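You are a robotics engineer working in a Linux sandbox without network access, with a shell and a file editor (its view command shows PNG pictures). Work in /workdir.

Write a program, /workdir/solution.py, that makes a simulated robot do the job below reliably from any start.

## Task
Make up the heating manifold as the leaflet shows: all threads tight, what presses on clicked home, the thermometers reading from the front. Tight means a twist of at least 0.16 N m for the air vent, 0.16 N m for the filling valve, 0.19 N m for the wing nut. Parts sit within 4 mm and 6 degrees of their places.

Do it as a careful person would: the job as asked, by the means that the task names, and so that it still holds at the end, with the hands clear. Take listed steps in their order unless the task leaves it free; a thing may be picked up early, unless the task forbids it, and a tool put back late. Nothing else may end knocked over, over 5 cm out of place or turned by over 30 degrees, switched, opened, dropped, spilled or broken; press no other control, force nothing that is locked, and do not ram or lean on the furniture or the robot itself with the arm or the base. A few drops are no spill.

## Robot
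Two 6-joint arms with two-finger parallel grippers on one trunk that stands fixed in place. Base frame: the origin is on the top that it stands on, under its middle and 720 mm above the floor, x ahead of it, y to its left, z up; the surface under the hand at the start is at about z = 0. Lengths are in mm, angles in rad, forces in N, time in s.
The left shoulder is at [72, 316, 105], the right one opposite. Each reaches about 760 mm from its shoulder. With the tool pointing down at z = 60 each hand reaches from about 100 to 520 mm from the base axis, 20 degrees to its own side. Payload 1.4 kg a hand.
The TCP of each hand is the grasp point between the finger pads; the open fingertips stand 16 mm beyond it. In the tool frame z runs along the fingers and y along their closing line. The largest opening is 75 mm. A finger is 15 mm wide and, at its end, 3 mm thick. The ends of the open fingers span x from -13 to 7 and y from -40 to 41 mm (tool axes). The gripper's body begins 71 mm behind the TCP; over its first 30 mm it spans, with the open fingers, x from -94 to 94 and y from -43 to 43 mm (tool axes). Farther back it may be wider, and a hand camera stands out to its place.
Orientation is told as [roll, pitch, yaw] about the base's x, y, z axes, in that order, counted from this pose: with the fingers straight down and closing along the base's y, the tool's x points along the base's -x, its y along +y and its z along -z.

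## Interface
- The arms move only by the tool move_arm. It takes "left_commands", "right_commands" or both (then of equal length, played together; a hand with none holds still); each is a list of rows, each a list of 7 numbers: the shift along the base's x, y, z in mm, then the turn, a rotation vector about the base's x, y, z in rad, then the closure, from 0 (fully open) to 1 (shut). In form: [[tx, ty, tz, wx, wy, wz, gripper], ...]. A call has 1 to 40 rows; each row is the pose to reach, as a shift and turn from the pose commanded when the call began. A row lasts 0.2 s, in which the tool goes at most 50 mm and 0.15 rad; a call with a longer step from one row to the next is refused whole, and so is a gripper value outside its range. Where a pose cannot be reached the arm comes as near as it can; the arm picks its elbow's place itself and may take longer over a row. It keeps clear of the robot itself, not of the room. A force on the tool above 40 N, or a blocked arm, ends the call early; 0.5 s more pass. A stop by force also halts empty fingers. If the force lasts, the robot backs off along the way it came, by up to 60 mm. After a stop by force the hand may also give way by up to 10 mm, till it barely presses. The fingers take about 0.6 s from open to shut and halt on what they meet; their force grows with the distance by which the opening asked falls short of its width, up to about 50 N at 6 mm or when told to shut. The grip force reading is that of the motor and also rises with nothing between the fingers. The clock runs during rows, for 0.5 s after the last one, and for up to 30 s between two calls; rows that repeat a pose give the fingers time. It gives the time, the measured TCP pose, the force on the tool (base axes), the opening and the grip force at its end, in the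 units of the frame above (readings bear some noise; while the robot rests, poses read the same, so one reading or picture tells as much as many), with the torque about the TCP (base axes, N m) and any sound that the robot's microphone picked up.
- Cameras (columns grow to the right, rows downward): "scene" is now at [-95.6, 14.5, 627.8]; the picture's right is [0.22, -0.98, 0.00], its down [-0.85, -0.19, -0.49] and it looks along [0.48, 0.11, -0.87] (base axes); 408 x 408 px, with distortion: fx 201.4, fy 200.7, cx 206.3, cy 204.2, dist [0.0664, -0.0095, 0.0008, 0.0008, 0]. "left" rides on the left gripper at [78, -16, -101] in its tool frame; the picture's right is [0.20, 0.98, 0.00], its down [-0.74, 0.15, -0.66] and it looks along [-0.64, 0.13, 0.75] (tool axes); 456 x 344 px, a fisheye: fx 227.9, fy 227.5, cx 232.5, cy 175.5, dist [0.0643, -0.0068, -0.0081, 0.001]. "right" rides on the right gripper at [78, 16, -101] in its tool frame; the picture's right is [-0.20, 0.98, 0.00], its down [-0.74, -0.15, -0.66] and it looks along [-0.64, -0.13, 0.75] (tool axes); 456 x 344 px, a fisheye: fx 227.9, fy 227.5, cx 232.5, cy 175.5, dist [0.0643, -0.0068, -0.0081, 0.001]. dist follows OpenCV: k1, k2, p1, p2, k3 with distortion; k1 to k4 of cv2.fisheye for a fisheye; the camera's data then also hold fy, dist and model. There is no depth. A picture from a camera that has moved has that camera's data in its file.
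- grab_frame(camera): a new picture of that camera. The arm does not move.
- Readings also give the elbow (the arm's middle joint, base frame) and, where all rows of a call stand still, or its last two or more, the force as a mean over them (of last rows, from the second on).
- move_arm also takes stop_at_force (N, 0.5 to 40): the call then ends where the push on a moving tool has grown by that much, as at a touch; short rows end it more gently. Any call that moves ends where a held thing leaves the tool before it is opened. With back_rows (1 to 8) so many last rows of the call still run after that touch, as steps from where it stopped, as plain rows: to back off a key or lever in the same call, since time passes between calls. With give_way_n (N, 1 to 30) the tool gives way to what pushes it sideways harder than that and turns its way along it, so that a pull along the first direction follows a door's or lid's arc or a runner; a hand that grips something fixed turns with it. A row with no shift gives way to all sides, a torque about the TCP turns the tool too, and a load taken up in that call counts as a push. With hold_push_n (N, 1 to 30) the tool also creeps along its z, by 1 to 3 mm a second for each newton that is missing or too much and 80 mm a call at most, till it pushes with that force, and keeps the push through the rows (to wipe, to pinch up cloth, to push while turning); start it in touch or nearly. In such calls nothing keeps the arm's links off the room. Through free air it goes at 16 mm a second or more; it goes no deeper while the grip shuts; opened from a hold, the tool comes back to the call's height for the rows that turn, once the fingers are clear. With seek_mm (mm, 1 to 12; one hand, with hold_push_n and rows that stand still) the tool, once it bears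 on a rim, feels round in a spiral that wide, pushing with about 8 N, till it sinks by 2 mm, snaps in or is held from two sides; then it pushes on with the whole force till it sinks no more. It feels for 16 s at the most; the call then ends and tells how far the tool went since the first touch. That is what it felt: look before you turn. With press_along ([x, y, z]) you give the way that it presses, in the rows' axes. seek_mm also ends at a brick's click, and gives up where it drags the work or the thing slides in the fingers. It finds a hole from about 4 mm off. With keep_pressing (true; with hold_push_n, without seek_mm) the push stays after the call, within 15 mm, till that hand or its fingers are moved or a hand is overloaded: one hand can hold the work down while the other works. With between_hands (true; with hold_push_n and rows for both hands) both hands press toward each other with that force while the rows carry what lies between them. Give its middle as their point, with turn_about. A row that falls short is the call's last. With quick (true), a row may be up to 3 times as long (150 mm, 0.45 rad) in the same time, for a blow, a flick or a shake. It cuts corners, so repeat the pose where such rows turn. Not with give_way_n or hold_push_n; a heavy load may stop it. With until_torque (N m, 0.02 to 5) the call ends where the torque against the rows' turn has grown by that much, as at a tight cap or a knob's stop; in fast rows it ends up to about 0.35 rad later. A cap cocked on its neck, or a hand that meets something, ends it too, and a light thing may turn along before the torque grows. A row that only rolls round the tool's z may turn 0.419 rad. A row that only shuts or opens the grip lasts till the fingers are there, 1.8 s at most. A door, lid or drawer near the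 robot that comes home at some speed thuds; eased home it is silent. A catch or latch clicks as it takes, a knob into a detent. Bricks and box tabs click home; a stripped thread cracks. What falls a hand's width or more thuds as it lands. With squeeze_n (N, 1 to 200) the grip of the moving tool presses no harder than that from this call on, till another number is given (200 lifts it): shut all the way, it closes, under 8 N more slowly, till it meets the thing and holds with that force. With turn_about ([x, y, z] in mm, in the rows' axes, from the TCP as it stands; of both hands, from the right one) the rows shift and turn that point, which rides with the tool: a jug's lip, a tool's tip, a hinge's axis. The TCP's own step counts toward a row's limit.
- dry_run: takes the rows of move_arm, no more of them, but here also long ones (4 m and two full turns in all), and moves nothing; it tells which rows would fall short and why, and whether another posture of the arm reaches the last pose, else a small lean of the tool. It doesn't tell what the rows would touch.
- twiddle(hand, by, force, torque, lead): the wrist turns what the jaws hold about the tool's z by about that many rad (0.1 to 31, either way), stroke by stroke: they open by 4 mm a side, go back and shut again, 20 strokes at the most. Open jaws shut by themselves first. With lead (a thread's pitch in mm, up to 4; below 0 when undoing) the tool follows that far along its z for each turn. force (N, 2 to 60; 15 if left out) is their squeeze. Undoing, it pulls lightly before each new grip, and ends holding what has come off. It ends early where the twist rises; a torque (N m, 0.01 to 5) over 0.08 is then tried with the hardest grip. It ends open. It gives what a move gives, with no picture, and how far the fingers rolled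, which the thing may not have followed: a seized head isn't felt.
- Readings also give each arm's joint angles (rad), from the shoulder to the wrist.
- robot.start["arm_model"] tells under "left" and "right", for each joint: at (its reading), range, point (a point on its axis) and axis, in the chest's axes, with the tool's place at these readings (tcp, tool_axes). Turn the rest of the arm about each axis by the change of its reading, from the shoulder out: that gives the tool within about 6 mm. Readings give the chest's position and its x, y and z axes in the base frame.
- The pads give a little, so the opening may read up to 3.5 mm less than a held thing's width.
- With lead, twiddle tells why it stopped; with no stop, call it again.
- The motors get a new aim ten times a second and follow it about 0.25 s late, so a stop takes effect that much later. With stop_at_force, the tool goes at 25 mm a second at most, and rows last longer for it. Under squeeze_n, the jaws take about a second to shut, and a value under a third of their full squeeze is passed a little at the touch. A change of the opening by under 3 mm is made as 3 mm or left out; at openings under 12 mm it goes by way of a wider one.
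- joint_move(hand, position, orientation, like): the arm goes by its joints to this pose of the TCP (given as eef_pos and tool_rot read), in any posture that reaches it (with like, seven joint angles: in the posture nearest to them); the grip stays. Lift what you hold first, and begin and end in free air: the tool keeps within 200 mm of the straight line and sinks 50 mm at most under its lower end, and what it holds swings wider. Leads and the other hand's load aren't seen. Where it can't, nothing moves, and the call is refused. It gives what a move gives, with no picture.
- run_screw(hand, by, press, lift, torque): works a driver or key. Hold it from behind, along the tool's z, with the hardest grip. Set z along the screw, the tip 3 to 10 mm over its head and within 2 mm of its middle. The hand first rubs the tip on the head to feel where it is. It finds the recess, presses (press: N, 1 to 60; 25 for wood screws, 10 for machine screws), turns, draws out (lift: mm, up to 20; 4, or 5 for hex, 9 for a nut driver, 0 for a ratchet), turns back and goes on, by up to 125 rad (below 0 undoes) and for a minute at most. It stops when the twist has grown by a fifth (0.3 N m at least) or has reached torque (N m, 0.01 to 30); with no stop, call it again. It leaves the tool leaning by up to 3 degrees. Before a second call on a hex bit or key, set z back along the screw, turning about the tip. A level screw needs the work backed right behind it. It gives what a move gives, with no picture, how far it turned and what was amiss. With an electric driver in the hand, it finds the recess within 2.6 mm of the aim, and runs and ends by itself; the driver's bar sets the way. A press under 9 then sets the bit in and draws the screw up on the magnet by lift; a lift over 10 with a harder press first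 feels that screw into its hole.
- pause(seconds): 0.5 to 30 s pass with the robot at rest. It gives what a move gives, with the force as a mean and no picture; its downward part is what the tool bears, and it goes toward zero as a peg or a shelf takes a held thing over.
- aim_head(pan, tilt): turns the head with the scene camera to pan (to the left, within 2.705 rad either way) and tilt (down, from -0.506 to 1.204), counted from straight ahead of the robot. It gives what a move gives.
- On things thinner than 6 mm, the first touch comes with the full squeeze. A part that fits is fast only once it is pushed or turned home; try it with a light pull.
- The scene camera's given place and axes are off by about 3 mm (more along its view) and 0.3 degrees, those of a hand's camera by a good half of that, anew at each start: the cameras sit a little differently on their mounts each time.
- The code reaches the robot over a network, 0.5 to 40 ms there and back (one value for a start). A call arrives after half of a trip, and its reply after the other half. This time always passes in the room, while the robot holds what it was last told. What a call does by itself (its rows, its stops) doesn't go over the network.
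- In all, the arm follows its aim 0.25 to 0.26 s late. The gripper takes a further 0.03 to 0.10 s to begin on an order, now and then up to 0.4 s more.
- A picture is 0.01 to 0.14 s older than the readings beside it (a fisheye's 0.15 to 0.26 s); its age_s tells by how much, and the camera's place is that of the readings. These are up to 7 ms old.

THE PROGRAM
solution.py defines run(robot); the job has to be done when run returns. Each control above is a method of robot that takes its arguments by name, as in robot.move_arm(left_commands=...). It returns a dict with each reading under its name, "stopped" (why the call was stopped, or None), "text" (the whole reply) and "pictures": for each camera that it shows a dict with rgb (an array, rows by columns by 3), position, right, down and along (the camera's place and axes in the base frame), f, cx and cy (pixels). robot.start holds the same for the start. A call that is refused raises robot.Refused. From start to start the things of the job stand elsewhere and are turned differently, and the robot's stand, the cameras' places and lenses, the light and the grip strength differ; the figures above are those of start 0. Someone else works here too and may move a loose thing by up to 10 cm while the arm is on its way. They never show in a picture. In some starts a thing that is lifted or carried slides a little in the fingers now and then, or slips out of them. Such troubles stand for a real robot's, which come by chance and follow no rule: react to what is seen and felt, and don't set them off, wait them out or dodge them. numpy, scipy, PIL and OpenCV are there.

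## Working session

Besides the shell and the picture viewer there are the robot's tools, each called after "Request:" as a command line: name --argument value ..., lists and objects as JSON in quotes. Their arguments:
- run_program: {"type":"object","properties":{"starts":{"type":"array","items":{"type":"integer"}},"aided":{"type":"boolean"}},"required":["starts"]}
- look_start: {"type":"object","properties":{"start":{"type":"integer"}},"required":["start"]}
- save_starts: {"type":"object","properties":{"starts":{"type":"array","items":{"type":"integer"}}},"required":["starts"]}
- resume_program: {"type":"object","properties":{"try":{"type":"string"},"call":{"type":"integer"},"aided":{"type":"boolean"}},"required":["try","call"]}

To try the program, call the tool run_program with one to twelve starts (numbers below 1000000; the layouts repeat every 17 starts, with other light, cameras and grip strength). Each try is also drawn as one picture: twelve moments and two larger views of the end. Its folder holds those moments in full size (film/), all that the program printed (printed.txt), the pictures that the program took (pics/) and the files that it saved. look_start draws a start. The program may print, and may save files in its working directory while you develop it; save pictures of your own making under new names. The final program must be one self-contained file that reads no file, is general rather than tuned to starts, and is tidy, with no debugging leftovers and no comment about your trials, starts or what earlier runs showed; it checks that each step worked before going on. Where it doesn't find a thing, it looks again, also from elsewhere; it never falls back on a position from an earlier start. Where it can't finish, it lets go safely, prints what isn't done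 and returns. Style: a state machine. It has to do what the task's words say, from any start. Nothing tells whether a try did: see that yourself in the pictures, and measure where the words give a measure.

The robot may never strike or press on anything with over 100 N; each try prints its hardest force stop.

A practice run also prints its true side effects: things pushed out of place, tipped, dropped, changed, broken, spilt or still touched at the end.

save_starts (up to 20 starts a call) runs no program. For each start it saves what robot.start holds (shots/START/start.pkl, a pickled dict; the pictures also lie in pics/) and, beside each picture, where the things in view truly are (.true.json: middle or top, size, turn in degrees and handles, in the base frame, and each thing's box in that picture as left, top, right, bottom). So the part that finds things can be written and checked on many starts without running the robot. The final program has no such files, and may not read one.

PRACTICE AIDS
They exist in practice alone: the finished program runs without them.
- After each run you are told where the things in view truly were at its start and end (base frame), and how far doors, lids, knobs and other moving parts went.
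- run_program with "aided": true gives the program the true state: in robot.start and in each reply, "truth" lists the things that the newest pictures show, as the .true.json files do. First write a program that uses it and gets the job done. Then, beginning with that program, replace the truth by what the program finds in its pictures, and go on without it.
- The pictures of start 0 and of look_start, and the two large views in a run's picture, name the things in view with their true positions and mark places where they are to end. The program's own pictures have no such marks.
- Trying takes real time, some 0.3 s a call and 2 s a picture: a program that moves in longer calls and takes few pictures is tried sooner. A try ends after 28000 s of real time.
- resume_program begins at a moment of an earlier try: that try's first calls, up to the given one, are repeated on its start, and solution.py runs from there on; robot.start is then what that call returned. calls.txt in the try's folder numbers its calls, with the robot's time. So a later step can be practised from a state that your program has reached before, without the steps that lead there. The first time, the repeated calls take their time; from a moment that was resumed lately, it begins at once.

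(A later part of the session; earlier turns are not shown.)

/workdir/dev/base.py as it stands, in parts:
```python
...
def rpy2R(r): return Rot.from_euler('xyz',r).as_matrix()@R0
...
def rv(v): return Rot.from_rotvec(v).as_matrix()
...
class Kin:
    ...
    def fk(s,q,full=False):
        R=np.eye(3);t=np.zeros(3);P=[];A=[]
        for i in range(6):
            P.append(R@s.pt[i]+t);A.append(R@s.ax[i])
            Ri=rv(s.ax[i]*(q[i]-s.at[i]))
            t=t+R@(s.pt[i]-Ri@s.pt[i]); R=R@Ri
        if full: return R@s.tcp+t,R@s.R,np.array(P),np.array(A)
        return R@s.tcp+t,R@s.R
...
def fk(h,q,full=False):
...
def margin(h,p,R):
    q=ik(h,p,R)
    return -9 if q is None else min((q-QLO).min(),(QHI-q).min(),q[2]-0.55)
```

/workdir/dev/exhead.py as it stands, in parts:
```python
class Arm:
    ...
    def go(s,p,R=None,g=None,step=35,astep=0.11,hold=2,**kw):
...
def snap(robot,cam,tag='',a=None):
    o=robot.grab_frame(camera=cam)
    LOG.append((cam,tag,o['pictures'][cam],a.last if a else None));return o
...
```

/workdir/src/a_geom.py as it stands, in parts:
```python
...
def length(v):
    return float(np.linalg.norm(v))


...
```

View /workdir/v/a.png

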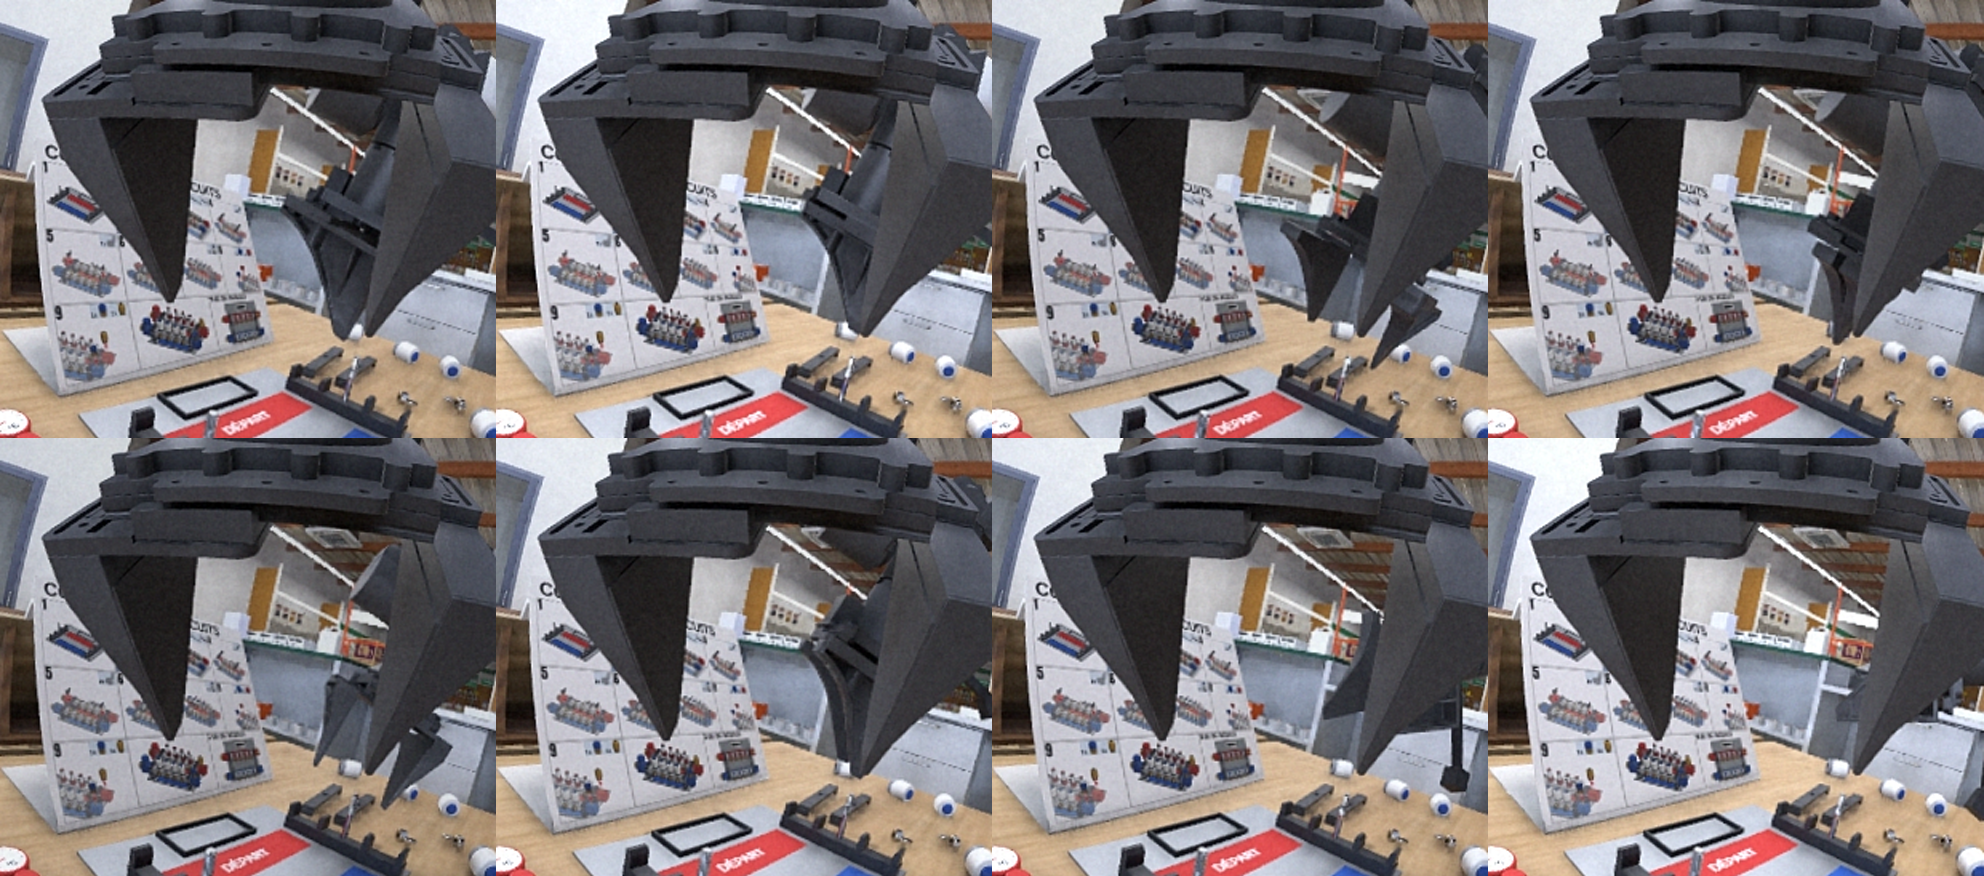

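```bash
cd /workdir/dev; cat > t7.py <<'EOF'
from t3 import *
OK,BAD=pickle.load(open('/workdir/v/self.pkl','rb'))
def seg(p,a,b):
    t=np.clip((p-a)@(b-a)/((b-a)@(b-a)),0,1);return length(p-a-t*(b-a))
def feat(h,q):
    p,R,(S,E,K,W)=base.fk(h,q,True);sg=1 if h=='right' else -1
    B0=np.array([60,-300*sg,0]);B1=np.array([60,-300*sg,105])
    pts=[p+R@v for v in [[78,16*sg,-101],[0,40,10],[0,-40,10],[-44,70,-70],[-44,-70,-70],[-44,0,-120],[-90,0,-80]]]
    d=[[min(seg(x,S,E),seg(x,B0,B1)),seg(x,np.zeros(3),np.array([0,0,700]))] for x in pts]
    d=np.array(d);return [d[0,0],d[1:3,0].min(),d[3:5,0].min(),d[5,0],d[6,0],d[:,1].min(),q[2],q[1]]
A=np.array([feat(h,q) for h,q in OK]);B=np.array([feat(h,q) for h,q,_ in BAD])
print('ok min',A.min(0));rem=np.ones(len(B),bool)
for j,th in [(0,95),(0,100),(0,105),(0,110),(0,120),(1,70),(2,70),(2,85),(5,70)]:
    print(j,th,(B[:,j]<th).mean().round(2),(A[:,j]<th).mean().round(3))
print(np.histogram(B[:,0],np.arange(40,200,10)))
print(B[B[:,0]>100].round(1)[:45])
EOF
python3 t7.py
cd ..; cat > dev/expl4.py <<'EOF'
def main(robot):
    A={h:Arm(robot,h) for h in ['right','left']}
    for h in A:
        sg=1 if h=='right' else -1
        A[h].go([400,-420*sg,200],rpy2R([0,-0.5,0]))
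    l,r=A['left'],A['right']
    l.go([300,110,270],rpy2R([0,-1.35,-1.3]))
    r.go([400,-250,150],rpy2R([0,-0.3,0]))
    for k,(yaw,g) in enumerate([(0,0),(0,1),(1.57,0),(1.57,1),(0.8,1),(0.8,0),(-0.8,0),(-1.45,0),(-1.45,1)]):
        R=rv([0.0,-.15,0])@rpy2R([0,0,yaw]);p=np.array([340,-80,125])+R@[44,0,0]
        if margin('right',p,R)<0.02: print('skip',k);continue
        o=r.go(p,R,g=g,hold=4);snap(robot,'left','grip',r);snap(robot,'right','self',r)
        if 'short' in o['text']: print(k,o['text'][-400:]);break
    r.go([400,-200,200],rpy2R([0,-0.5,0]));l.go([400,420,200],rpy2R([0,-0.5,0]))
    r.go([430,0,140],rpy2R([0,-0.4,0.4]))
    for g in [0,.2,.4,.6,.8,1]: r.go(r.p,g=g,hold=4);snap(robot,'right','self2',r)
    r.go([400,-400,200],rpy2R([0,-0.5,0]));l.go([430,100,140],rpy2R([0,-0.4,-0.4]))
    for g in [0,.2,.4,.6,.8,1]: l.go(l.p,g=g,hold=4);snap(robot,'left','self2',l)
EOF
cat dev/base.py dev/exhead.py dev/expl4.py > solution.py
```

```text
ok min [ 50.247  53.481  41.717  80.968 106.427   5.36    1.437  -1.221]
0 95 0.36 0.049
0 100 0.37 0.056
0 105 0.39 0.064
0 110 0.41 0.073
0 120 0.44 0.09
1 70 0.1 0.004
2 70 0.15 0.01
2 85 0.19 0.019
5 70 0.35 0.05
(array([21, 42, 31,  7, 10,  9, 12, 12,  4, 10,  8, 13,  7, 12,  9]), array([ 40,  50,  60,  70,  80,  90, 100, 110, 120, 130, 140, 150, 160, 170, 180, 190]))
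[[204.2 123.5  52.  126.6 106.1 143.2   2.5  -0.6]
 [288.6 297.4 254.6 291.  327.8  36.    1.5   0.1]
 [154.   81.2 107.7 171.1 184.7 393.6   2.3  -0.1]
 [133.7  80.5  71.6 136.1 151.4 287.8   2.5  -0.7]
 [161.5 115.7  43.  116.8 115.1 245.8   2.6  -0.3]
 [167.   70.1  44.2 129.6 113.6 248.7   2.5  -0.2]
 [207.  334.1 329.6 300.4 360.5  74.    1.5   0.1]
 [297.2 203.1 168.7 239.9 234.4  30.9   1.9   0.2]
 [153.9  77.1  65.9 141.9 149.  144.9   2.4  -0.7]
 [115.3 108.9 139.  188.3 212.3 140.8   2.2   0.1]
 [150.6 103.1 108.7 179.7 192.  100.4   2.3   0. ]
 [302.7 330.6 269.4 300.4 331.2   2.4   1.5   0.1]
 [226.1 320.7 297.7 300.4 353.6  54.7   1.5   0.1]
 [249.7 320.4 284.6 300.4 347.2  47.3   1.5   0.1]
 [262.4 321.7 279.5 300.4 343.6  37.8   1.5   0.1]
 [172.8  75.6  41.3 126.4 122.5 279.6   2.5  -0.4]
 [211.7 248.2 251.3 275.6 321.8  19.5   1.7   0. ]
 [234.6 321.7 307.1 300.4 357.6  41.3   1.5   0.1]
 [113.1  66.1  90.7 142.7 157.  343.1   2.4  -0.5]
 [111.6  47.5  98.1 151.  160.  368.3   2.3  -0.5]
 [150.1  64.6  41.9 127.  114.3 256.2   2.4  -0.1]
 [281.7 325.1 273.5 300.4 337.9  10.3   1.5   0.1]
 [158.7  99.8  39.8 125.6 118.2 187.6   2.5  -0.9]
 [229.1 285.6 263.8 292.5 334.4  22.5   1.9  -0.1]
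 [307.4 240.  200.5 264.4 273.   36.    1.8   0.2]
 [272.5 320.8 285.6 300.4 349.5  44.9   1.5   0.1]
 [136.2  54.9  57.4 137.1 130.  266.9   2.4   0.1]
 [286.7 326.3 272.3 300.4 336.3  47.1   1.5   0.1]
 [266.4 320.3 288.5 300.4 351.   45.2   1.5   0.1]
 [102.6 104.9 114.8 166.  190.4 159.4   2.4  -0.2]
 [133.2 111.1 117.  179.  198.3 391.2   2.3   0. ]
 [285.7 322.6 279.9 300.4 345.9  47.    1.5   0.1]
 [207.5 335.2 331.2 300.4 360.6  47.1   1.5   0.1]
 [271.7 320.7 285.9 300.4 349.7  14.9   1.5   0.1]
 [115.4  89.1  69.3 134.8 148.5 186.9   2.5  -0.9]
 [193.4 107.5  62.4 140.9 110.  365.6   2.4  -0.4]
 [320.1 331.5 270.  300.4 334.6  26.3   1.5   0.1]
 [138.6 117.   66.7 128.8 147.9 128.6   2.6  -0.6]
 [248.8 243.4 191.8 243.6 269.3  29.7   2.3  -0.2]
 [359.3 354.9 273.  300.4 309.9  30.8   1.5   0.1]
 [225.6 320.7 298.1 300.4 353.7  67.3   1.5   0.1]
 [176.4 270.9 292.7 280.8 335.8  30.1   1.6   0.3]
 [207.3 334.9 330.7 300.4 360.5  37.7   1.5   0.1]
 [298.9 329.5 270.  300.4 332.4  42.9   1.5   0.1]
 [159.7  96.6  41.7 127.4 115.1 285.6   2.5  -1. ]]
```

Request:
run_program --starts '[0]'

```text
start 0: the program ran to its end; ended at 70 s after 56 calls; force stops 0; side effects: none; picture: runs/008_start0/film.png
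truly, at the start (base frame, mm): red-ended bar middle [202.0, 432.0, 26.0], turned -78.0 degrees; blue-ended bar middle [109.0, 13.0, 26.0], turned -93.0 degrees; clamp middle [449.0, -227.0, 9.0], turned 5.0 degrees; clamp middle [505.0, -210.0, 9.0], turned -170.0 degrees; control unit middle [576.0, 375.0, 17.0], turned -169.0 degrees; wing nut middle [279.0, -251.0, 9.0], turned 54.0 degrees; wing nut middle [351.0, -192.0, 9.0], turned -136.0 degrees; flow meter middle [394.0, 242.0, 28.0], turned -68.0 degrees; flow meter middle [304.0, 242.0, 28.0], turned -82.0 degrees; flow meter middle [455.0, 278.0, 28.0], turned -86.0 degrees; flow meter middle [380.0, 436.0, 28.0], turned -64.0 degrees; actuator middle [224.0, -174.0, 20.0], turned 118.0 degrees; actuator middle [557.0, -421.0, 20.0], turned -146.0 degrees; actuator middle [324.0, -416.0, 20.0], turned 114.0 degrees; actuator middle [420.0, -413.0, 20.0], turned 158.0 degrees; red thermometer middle [521.0, 276.0, 13.0], turned -65.0 degrees
truly, at the end (base frame, mm): red-ended bar middle [202.0, 432.0, 26.0], turned -78.0 degrees; blue-ended bar middle [109.0, 13.0, 26.0], turned -93.0 degrees; clamp middle [449.0, -227.0, 9.0], turned 5.0 degrees; clamp middle [505.0, -210.0, 9.0], turned -170.0 degrees; control unit middle [576.0, 375.0, 17.0], turned -169.0 degrees; wing nut middle [279.0, -251.0, 9.0], turned 54.0 degrees; wing nut middle [351.0, -192.0, 9.0], turned -136.0 degrees; flow meter middle [394.0, 242.0, 28.0], turned -68.0 degrees; flow meter middle [304.0, 242.0, 28.0], turned -82.0 degrees; flow meter middle [455.0, 278.0, 28.0], turned -86.0 degrees; actuator middle [224.0, -174.0, 20.0], turned 118.0 degrees; actuator middle [557.0, -421.0, 20.0], turned -146.0 degrees; actuator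 middle [324.0, -416.0, 20.0], turned 114.0 degrees; actuator middle [420.0, -413.0, 20.0], turned 158.0 degrees; red thermometer middle [521.0, 276.0, 13.0], turned -65.0 degrees; blue thermometer middle [438.0, 350.0, 13.0], turned -89.0 degrees
skip 7
skip 8
real 61.45210027694702 1798798533.665961
```

```bash
cd /workdir; ls; ls dev src runs; wc -l src/*.py dev/*.py
```

```text
dev
pics
runs
shots
solution.py
src
start0
v
dev:
base.py
exhead.py
expl1.py
expl2.py
expl3.py
expl4.py
t1.py
t2.py
t3.py
t4.py
t5.py
t6.py
t7.py
tk.py
vw.py

runs:
002_start4
003_start0
004_start0
005_start0
005_start2
005_start3
006_start0
006_start3
007_start0
007_start3
008_start0

src:
a_geom.py
b_shape.py
d_vision.py
   95 src/a_geom.py
  108 src/b_shape.py
  183 src/d_vision.py
   90 dev/base.py
   29 dev/exhead.py
   53 dev/expl1.py
   32 dev/expl2.py
   44 dev/expl3.py
   18 dev/expl4.py
   32 dev/t1.py
   28 dev/t2.py
   43 dev/t3.py
   25 dev/t4.py
    8 dev/t5.py
   13 dev/t6.py
   16 dev/t7.py
   54 dev/tk.py
   12 dev/vw.py
  883 total
```

```bash
cd /workdir; cat src/a_geom.py src/b_shape.py src/d_vision.py
```

```text
"""Assembles a four-circuit heating manifold with two arms.

The job is a state machine (class Job) that walks through the steps of the leaflet. Every step is
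look -> plan -> pick -> fit -> check. Parts are found and measured by fitting their solid models to the
pictures; moves are planned on an exact model of the arms and corrected with the hand cameras.
Lengths are in mm, angles in rad. A pose is a 4 x 4 matrix.
"""
import math
from math import cos, pi, sin

import cv2
import numpy as np

# ---------------------------------------------------------------------------------------------- poses

EX, EY, EZ = np.eye(3)


def unit(v):
    v = np.asarray(v, float)
    return v / (np.linalg.norm(v, axis=-1, keepdims=True) + 1e-12)


def length(v):
    return float(np.linalg.norm(v))


def wrap(a, period=2 * pi):
    return (a + period / 2) % period - period / 2


def rotation(w):
    return cv2.Rodrigues(np.asarray(w, float).reshape(3, 1))[0]


def rotation_vector(R):
    s = np.array([R[2, 1] - R[1, 2], R[0, 2] - R[2, 0], R[1, 0] - R[0, 1]]) / 2
    angle = math.atan2(length(s), (R[0, 0] + R[1, 1] + R[2, 2] - 1) / 2)
    if angle > 3.1:
        return cv2.Rodrigues(np.ascontiguousarray(R[:3, :3]))[0].ravel()
    return unit(s) * angle


def pose(p=(0, 0, 0), R=None):
    T = np.eye(4)
    T[:3, 3] = p
    if R is not None:
        T[:3, :3] = R
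    return T


def shift(x=0.0, y=0.0, z=0.0):
    return pose((x, y, z))


def spin(axis, angle):
    return pose(R=rotation(np.asarray(axis, float) * angle))


def inverse(T):
    R = np.swapaxes(T[..., :3, :3], -1, -2)
    out = np.zeros_like(T)
    out[..., :3, :3] = R
    out[..., :3, 3] = -(R @ T[..., :3, 3:])[..., 0]
    out[..., 3, 3] = 1
    return out


def apply(T, points):
    return np.asarray(points, float) @ np.swapaxes(T[..., :3, :3], -1, -2) + (
        T[:3, 3] if T.ndim == 2 else T[..., None, :3, 3])


def nudged(T, step):
    """T shifted by step[:3] and turned about its own origin by step[3:], both in the outer axes."""
    return pose(T[:3, 3] + step[:3], rotation(step[3:]) @ T[:3, :3])


def difference(A, B):
    """The step that nudges B into A."""
    return np.r_[A[:3, 3] - B[:3, 3], rotation_vector(A[:3, :3] @ B[:3, :3].T)]


def heading(v):
    return math.atan2(v[1], v[0])


def angle_between(a, b):
    return math.atan2(length(np.cross(a, b)), float(np.dot(a, b)))


def ramp(x, low, high):
    return np.clip((x - low) / (high - low), 0, 1)


# --------------------------------------------------------------------------------------- solid models

WOOD, RED, BLUE, BRASS, WHITE, DARK, STEEL, GREY, HAND, ANY = range(10)
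SIDES = 24


class Solid:
    """A convex piece of one colour, spanned by two rings of corners."""

    def __init__(self, low, high, colour, round_=False, edges=True):
        self.low, self.high = np.array(low, float), np.array(high, float)
        self.colour, self.round, self.edges = colour, round_, edges

    def moved(self, T):
        return Solid(apply(T, self.low), apply(T, self.high), self.colour, self.round, self.edges)

    def planes(self):
        low, high = self.low, self.high
        low2, high2 = np.roll(low, -1, 0), np.roll(high, -1, 0)
        normal = unit(np.vstack([np.cross(high2 - low, high - low2),
                                 np.cross(low, low2).sum(0), np.cross(high, high2).sum(0)]))
        on = np.vstack([(low + low2 + high + high2) / 4, low.mean(0), high.mean(0)])
        normal *= np.sign((normal * (on - on.mean(0))).sum(1))[:, None]
        return normal, (normal * on).sum(1)


def box(x0, x1, y0, y1, z0, z1, colour, edges=True):
    ring = [(x0, y0), (x1, y0), (x1, y1), (x0, y1)]
    return Solid([(x, y, z0) for x, y in ring], [(x, y, z1) for x, y in ring], colour, edges=edges)


def barrel(r, z0, z1, colour, top=None, x=0.0, y=0.0, sides=SIDES, edges=True):
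    a = 2 * pi * np.arange(sides) / sides
    grow = 1.005 if sides > 8 else 1.0
    rings = [np.c_[x + k * grow * np.cos(a), y + k * grow * np.sin(a), np.full(sides, z)]
             for k, z in ((r, z0), (r if top is None else top, z1))]
    return Solid(*rings, colour, round_=sides > 8, edges=edges)


def moved(solids, T):
    return [s.moved(T) for s in solids]


class Shape:
    """A set of solids, prepared for ray casting, distance queries and edge fitting."""

    def __init__(self, solids, spacing=2.0):
        self.solids, self.spacing = solids, spacing
        self.colour = np.array([s.colour for s in solids], int)
        self.normal = np.zeros((len(solids), SIDES + 2, 3))
        self.offset = np.full((len(solids), SIDES + 2), 1e6)
        self.centre, self.radius = np.zeros((len(solids), 3)), np.zeros(len(solids))
        for i, s in enumerate(solids):
            normal, offset = s.planes()
            self.normal[i, :len(normal)], self.offset[i, :len(normal)] = normal, offset
            corners = np.vstack([s.low, s.high])
            self.centre[i] = corners.mean(0)
            self.radius[i] = np.linalg.norm(corners - self.centre[i], axis=1).max()
        self.corners = np.vstack([np.vstack([s.low, s.high]) for s in solids])
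        self._edges = None

    def edges(self):
        """Points along all edges: place, direction, the two faces' normals and the solid's number."""
        if self._edges is None:
            out = []
            for i, s in enumerate(self.solids):
                if not s.edges:
                    continue
                n, face = len(s.low), self.normal[i]
                k = np.arange(n)
                a = np.vstack([s.low, s.high, s.low])
                b = np.vstack([np.roll(s.low, -1, 0), np.roll(s.high, -1, 0), s.high])
                second = np.r_[np.full(n, n), np.full(n, n + 1), (k - 1) % n]
                count = np.maximum(1, np.round(np.linalg.norm(b - a, axis=1) / self.spacing)).astype(int)
                e = np.repeat(np.arange(3 * n), count)
                t = (np.arange(len(e)) - np.repeat(np.cumsum(count) - count, count) + 0.5) / count[e]
                out.append((a[e] + t[:, None] * (b - a)[e], unit(b - a)[e], face[e % n], face[second[e]],
                            np.full(len(e), i)))
            self._edges = [np.concatenate(column) for column in zip(*out)]
        return self._edges

    def cast(self, origin, rays):
        """Distance to, and number of, the first solid that each unit ray meets (inf and -1 for none)."""
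        to = self.centre - origin
        ray, solid = np.nonzero((to * to).sum(1) - np.maximum(rays @ to.T, 0) ** 2 < self.radius ** 2)
        depth, hit = np.full(len(rays), np.inf), np.full(len(rays), -1)
        if len(ray):
            rate = np.einsum('pfk,pk->pf', self.normal[solid], rays[ray]) + 1e-12
            t = (self.offset - self.normal @ origin)[solid] / rate
            enter, leave = np.where(rate < 0, t, -np.inf).max(1), np.where(rate > 0, t, np.inf).min(1)
            order = np.nonzero((enter < leave) & (enter > 0))[0]
            order = order[np.argsort(-enter[order])]
            depth[ray[order]], hit[ray[order]] = enter[order], solid[order]
        return depth, hit

    def distance(self, points, reach=30.0):
        """Signed distance of each point from the shape, near enough, and at most reach."""
        out = np.full(len(points), reach)
        near = np.nonzero(np.all((points > self.corners.min(0) - reach) & (points < self.corners.max(0) + reach), 1))[0]
        if len(near):
            p = points[near]
            square = (p * p).sum(1)[:, None] - 2 * p @ self.centre.T + (self.centre ** 2).sum(1)
            point, solid = np.nonzero(square < (self.radius + reach) ** 2)
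            d = (np.einsum('pfk,pk->pf', self.normal[solid], p[point]) - self.offset[solid]).max(1)
            np.minimum.at(out, near[point], d)
        return out


# --------------------------------------------------------------------------------------------- vision


class Picture:
    """One camera picture with its lens model and, per pixel, how well it suits each colour."""

    def __init__(self, data):
        self.rgb = np.ascontiguousarray(data['rgb'], np.float32)
        self.fisheye = data.get('model') == 'fisheye'
        self.focal = np.array([data['f'], data.get('fy', data['f'])])
        self.middle = np.array([data['cx'], data['cy']])
        self.dist = np.r_[np.asarray(data.get('dist', []), float), np.zeros(5)]
        u, _, vt = np.linalg.svd(np.array([data['right'], data['down'], data['along']], float).T)
        self.pose = pose(data['position'], u @ vt)
        self.size = np.array(self.rgb.shape[1::-1])
        self.hand = None
        self.suits = self._colours()

    def _colours(self):
        r, g, b = np.log(cv2.GaussianBlur(self.rgb, (0, 0), 0.6) + 8).transpose(2, 0, 1)
        u, v, light = r - g, b - g, (r + g + b) / 3
        wood = (u > 0.07) & (u < 0.32) & (v < -0.06) & (v > -0.36) & (light > 4.4) & (r < 5.55)
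        level = 5.0
        if wood.sum() > 1500:
            u, v, level = u - np.median(u[wood]) + 0.17, v - np.median(v[wood]) - 0.17, np.median(light[wood])
        red = ramp(u + 0.35 * np.minimum(v, 0), 0.25, 0.45)
        blue = ramp(v - u, 0.35, 0.6)
        brass = ramp(-v, 0.33, 0.52) * (1 - red)
        plain = np.clip(1 - red - blue - brass, 0, 1)
        dark = ramp(level - light, 0.35, 0.7) * plain
        warm = ramp(u - v, 0.14, 0.27)
        white = (plain - dark) * (1 - warm)
        suits = np.zeros(self.rgb.shape[:2] + (ANY + 1,), np.float32)
        for colour, value in ((WOOD, (plain - dark) * warm), (RED, red), (BLUE, blue), (BRASS, brass), (WHITE, white),
                              (DARK, dark), (STEEL, white + dark), (GREY, white + dark), (HAND, dark)):
            suits[..., colour] = value
        return suits

    def pixels(self, p):
        """Pixels of points given in the camera's axes."""
        d, x, y, z = self.dist, p[..., 0], p[..., 1], p[..., 2]
        if self.fisheye:
            r = np.hypot(x, y) + 1e-9
            a = np.minimum(np.arctan2(r, z), 1.5)
            s = a * a
            k = a * (1 + s * (d[0] + s * (d[1] + s * (d[2] + s * d[3])))) / r
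            x, y = x * k, y * k
        else:
            z = np.maximum(z, 0.45 * np.hypot(x, y))
            x, y = x / z, y / z
            s = x * x + y * y
            k = 1 + s * (d[0] + s * (d[1] + s * d[4]))
            x, y = (x * k + 2 * d[2] * x * y + d[3] * (s + 2 * x * x), y * k + d[2] * (s + 2 * y * y) + 2 * d[3] * x * y)
        return np.stack([x, y], -1) * self.focal + self.middle

    def rays(self, uv):
        """Unit rays, in the camera's axes, through the given pixels."""
        goal = (np.asarray(uv, float) - self.middle) / self.focal
        guess = goal.copy()
        for _ in range(6):
            if self.fisheye:
                a = np.linalg.norm(guess, axis=-1, keepdims=True) + 1e-9
                ray = np.concatenate([guess * np.sin(a) / a, np.cos(a)], -1)
            else:
                ray = unit(np.concatenate([guess, np.ones_like(guess[..., :1])], -1))
            guess += 0.87 * (goal - (self.pixels(ray) - self.middle) / self.focal)
        return ray

    def inside(self, uv, rim=3):
        ok = np.all((uv > rim) & (uv < self.size - 1 - rim), -1)
        return ok & (np.linalg.norm(uv - self.size / 2, axis=-1) < 246 - rim) if self.fisheye else ok

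    def suit(self, uv, colour):
        x, y = (np.clip(np.rint(uv[..., k]).astype(int), 0, self.size[k] - 1) for k in (0, 1))
        return self.suits[y, x, colour]

    def colour_at(self, uv):
        grid = np.ascontiguousarray(uv, np.float32)
        return cv2.remap(self.rgb, grid[..., 0], grid[..., 1], cv2.INTER_LINEAR, borderMode=cv2.BORDER_REPLICATE)


def first_hit(bodies, rays):
    """Depth and colour of what each ray from the camera meets first; bodies are (shape, pose in the camera)."""
    depth, colour = np.full(len(rays), np.inf), np.full(len(rays), -1)
    for shape, T in bodies:
        d, solid = shape.cast(inverse(T)[:3, 3], rays @ T[:3, :3])
        nearer = d < depth
        depth[nearer], colour[nearer] = d[nearer], shape.colour[solid[nearer]]
    return depth, colour


def outline(picture, shape, T, others, ground):
    """The edge points of a shape at T (camera axes) that should show, with the colours inside and outside."""
    point, along, face_a, face_b, solid = shape.edges()
    sight = point - inverse(T)[:3, 3]
    a, b = (face_a * sight).sum(1), (face_b * sight).sum(1)
    index = np.nonzero(a * b < 0)[0]
    p = apply(T, point[index])
    uv = picture.pixels(p)
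    tangent = picture.pixels(p + 0.2 * along[index] @ T[:3, :3].T) - uv
    normal = unit(tangent[:, ::-1] * (1, -1))
    outward = unit(np.cross(p, along[index] @ T[:3, :3].T))
    outward *= np.sign((outward * ((face_a + face_b)[index] @ T[:3, :3].T)).sum(1))[:, None]
    normal *= np.sign((normal * (picture.pixels(p + 0.2 * outward) - uv)).sum(1))[:, None]
    reach = np.linalg.norm(p, axis=1)
    density = np.linalg.norm(tangent, axis=1) / 0.2 * shape.spacing
    keep = picture.inside(uv) & (density > 0.25)
    index, p, normal, outward, reach, density = (v[keep] for v in (index, p, normal, outward, reach, density))
    bodies, step = [(shape, T)] + others, outward * (reach / picture.focal[0])[:, None]
    depth, colour = first_hit(bodies, unit(np.concatenate([p - 0.3 * step, p + 0.6 * step, p - 2.2 * step, p + 2.2 * step])))
    depth, colour = depth.reshape(4, -1), colour.reshape(4, -1)
    own = shape.colour[solid[index]]
    colour[colour < 0] = ground
    keep = ((colour[0] == own) & (depth[0] > reach - 6) & (depth[1] > reach - 4) & (colour[1] != own)
            & (colour[2] == own) & (colour[3] == colour[1]) & (colour[1] != HAND))
    return index[keep], normal[keep], own[keep], colour[1][keep], np.minimum(density[keep] / 3, 1)


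def find_edges(picture, uv, normal, inner, outer, span):
    """Along each normal, the offset (pixels) and quality of the colour step that suits the two colours best."""
    offsets = np.arange(-span - 2, span + 2.1, 0.5)
    line = uv[:, None] + offsets[None, :, None] * normal[:, None]
    side = (normal[:, ::-1] * (1, -1))[:, None]
    rgb = (picture.colour_at(line - side) + picture.colour_at(line) + picture.colour_at(line + side)) / 3
    slope = np.linalg.norm(rgb[:, 4:] - rgb[:, :-4], axis=2) + np.linalg.norm(rgb[:, 3:-1] - rgb[:, 1:-3], axis=2)
    left, mid, right = slope[:, 1:-3], slope[:, 2:-2], slope[:, 3:-1]
    a, b = picture.suit(line, inner[:, None]), picture.suit(line, outer[:, None])
    evidence = np.clip(np.maximum(a[:, :-8] - a[:, 8:], b[:, 8:] - b[:, :-8]), 0, 1)
    evidence = (0.15 + evidence) * (0.3 + 0.7 * a[:, :-8]) / 1.15
    quality = (mid >= left) * (mid > right) * evidence * mid / (mid + 40)
    centres = offsets[4:-4]
    best = np.argmax(quality * np.exp(-0.5 * (centres / (0.7 * span)) ** 2), 1)
    rows = np.arange(len(uv))
    left, mid, right = left[rows, best], mid[rows, best], right[rows, best]
    fine = 0.25 * (right - left) / np.maximum(2 * mid - left - right, 1e-6)
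    return centres[best] + np.clip(fine, -0.25, 0.25), quality[rows, best]


class Fit:
    """A fitted pose, its covariance, and the share of the model's edges that were found on it."""

    def __init__(self, T, cov, support, count):
        self.pose, self.cov, self.support, self.count = T, cov, support, count


def fit_edges(picture, shape, T, prior, others=(), ground=WOOD, spans=(10, 6, 4, 2.5, 2), anchor=None, riders=()):
    """Fits the pose T (camera axes) of a shape to the picture's edges.

    prior is the information matrix of the step from anchor to the result. others stand still in the camera's
    axes and riders move with the shape; both only hide edges or lie behind them.
    """
    anchor = T if anchor is None else anchor
    fit = Fit(T, np.linalg.inv(prior), 0.0, 0)
    for span in spans:
        around = list(others) + [(s, T @ P) for s, P in riders]
        index, normal, inner, outer, density = outline(picture, shape, T, around, ground)
        if len(index) < 6:
            return Fit(T, fit.cov, 0.0, 0)
        point = shape.edges()[0][index]
        uv = picture.pixels(apply(T, point))
        offset, quality = find_edges(picture, uv, normal, inner, outer, span)
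        found = uv + normal * offset[:, None]
        for scale in (0.6 * span, 0.4 * span, 0.25 * span, 0.25 * span):
            p = apply(T, point)
            uv = picture.pixels(p)
            miss = ((found - uv) * normal).sum(1)
            rate = np.stack([((picture.pixels(p + 0.1 * e) - uv) * normal).sum(1) / 0.1 for e in np.eye(3)], 1)
            J = np.c_[rate, np.cross(p - T[:3, 3], rate)]
            weight = density * quality / (1 + (miss / scale) ** 2) ** 2 / max(0.5, 0.3 * span) ** 2
            cov = np.linalg.inv(J.T @ (J * weight[:, None]) + prior)
            T = nudged(T, cov @ (J.T @ (weight * miss) - prior @ difference(T, anchor)))
        good = (np.abs(miss) < 1.0) & (quality > 0.08)
        fit = Fit(T, cov, float(density @ good / density.sum()), float(density @ good))
        fit.edges = index, normal, found, quality * density, inner, outer
    return fit


def information(spread, R=np.eye(3)):
    """Information matrix of a pose whose six spreads are given in the axes R."""
    B = np.kron(np.eye(2), R)
    return B @ np.diag(1 / np.asarray(spread, float) ** 2) @ B.T
```

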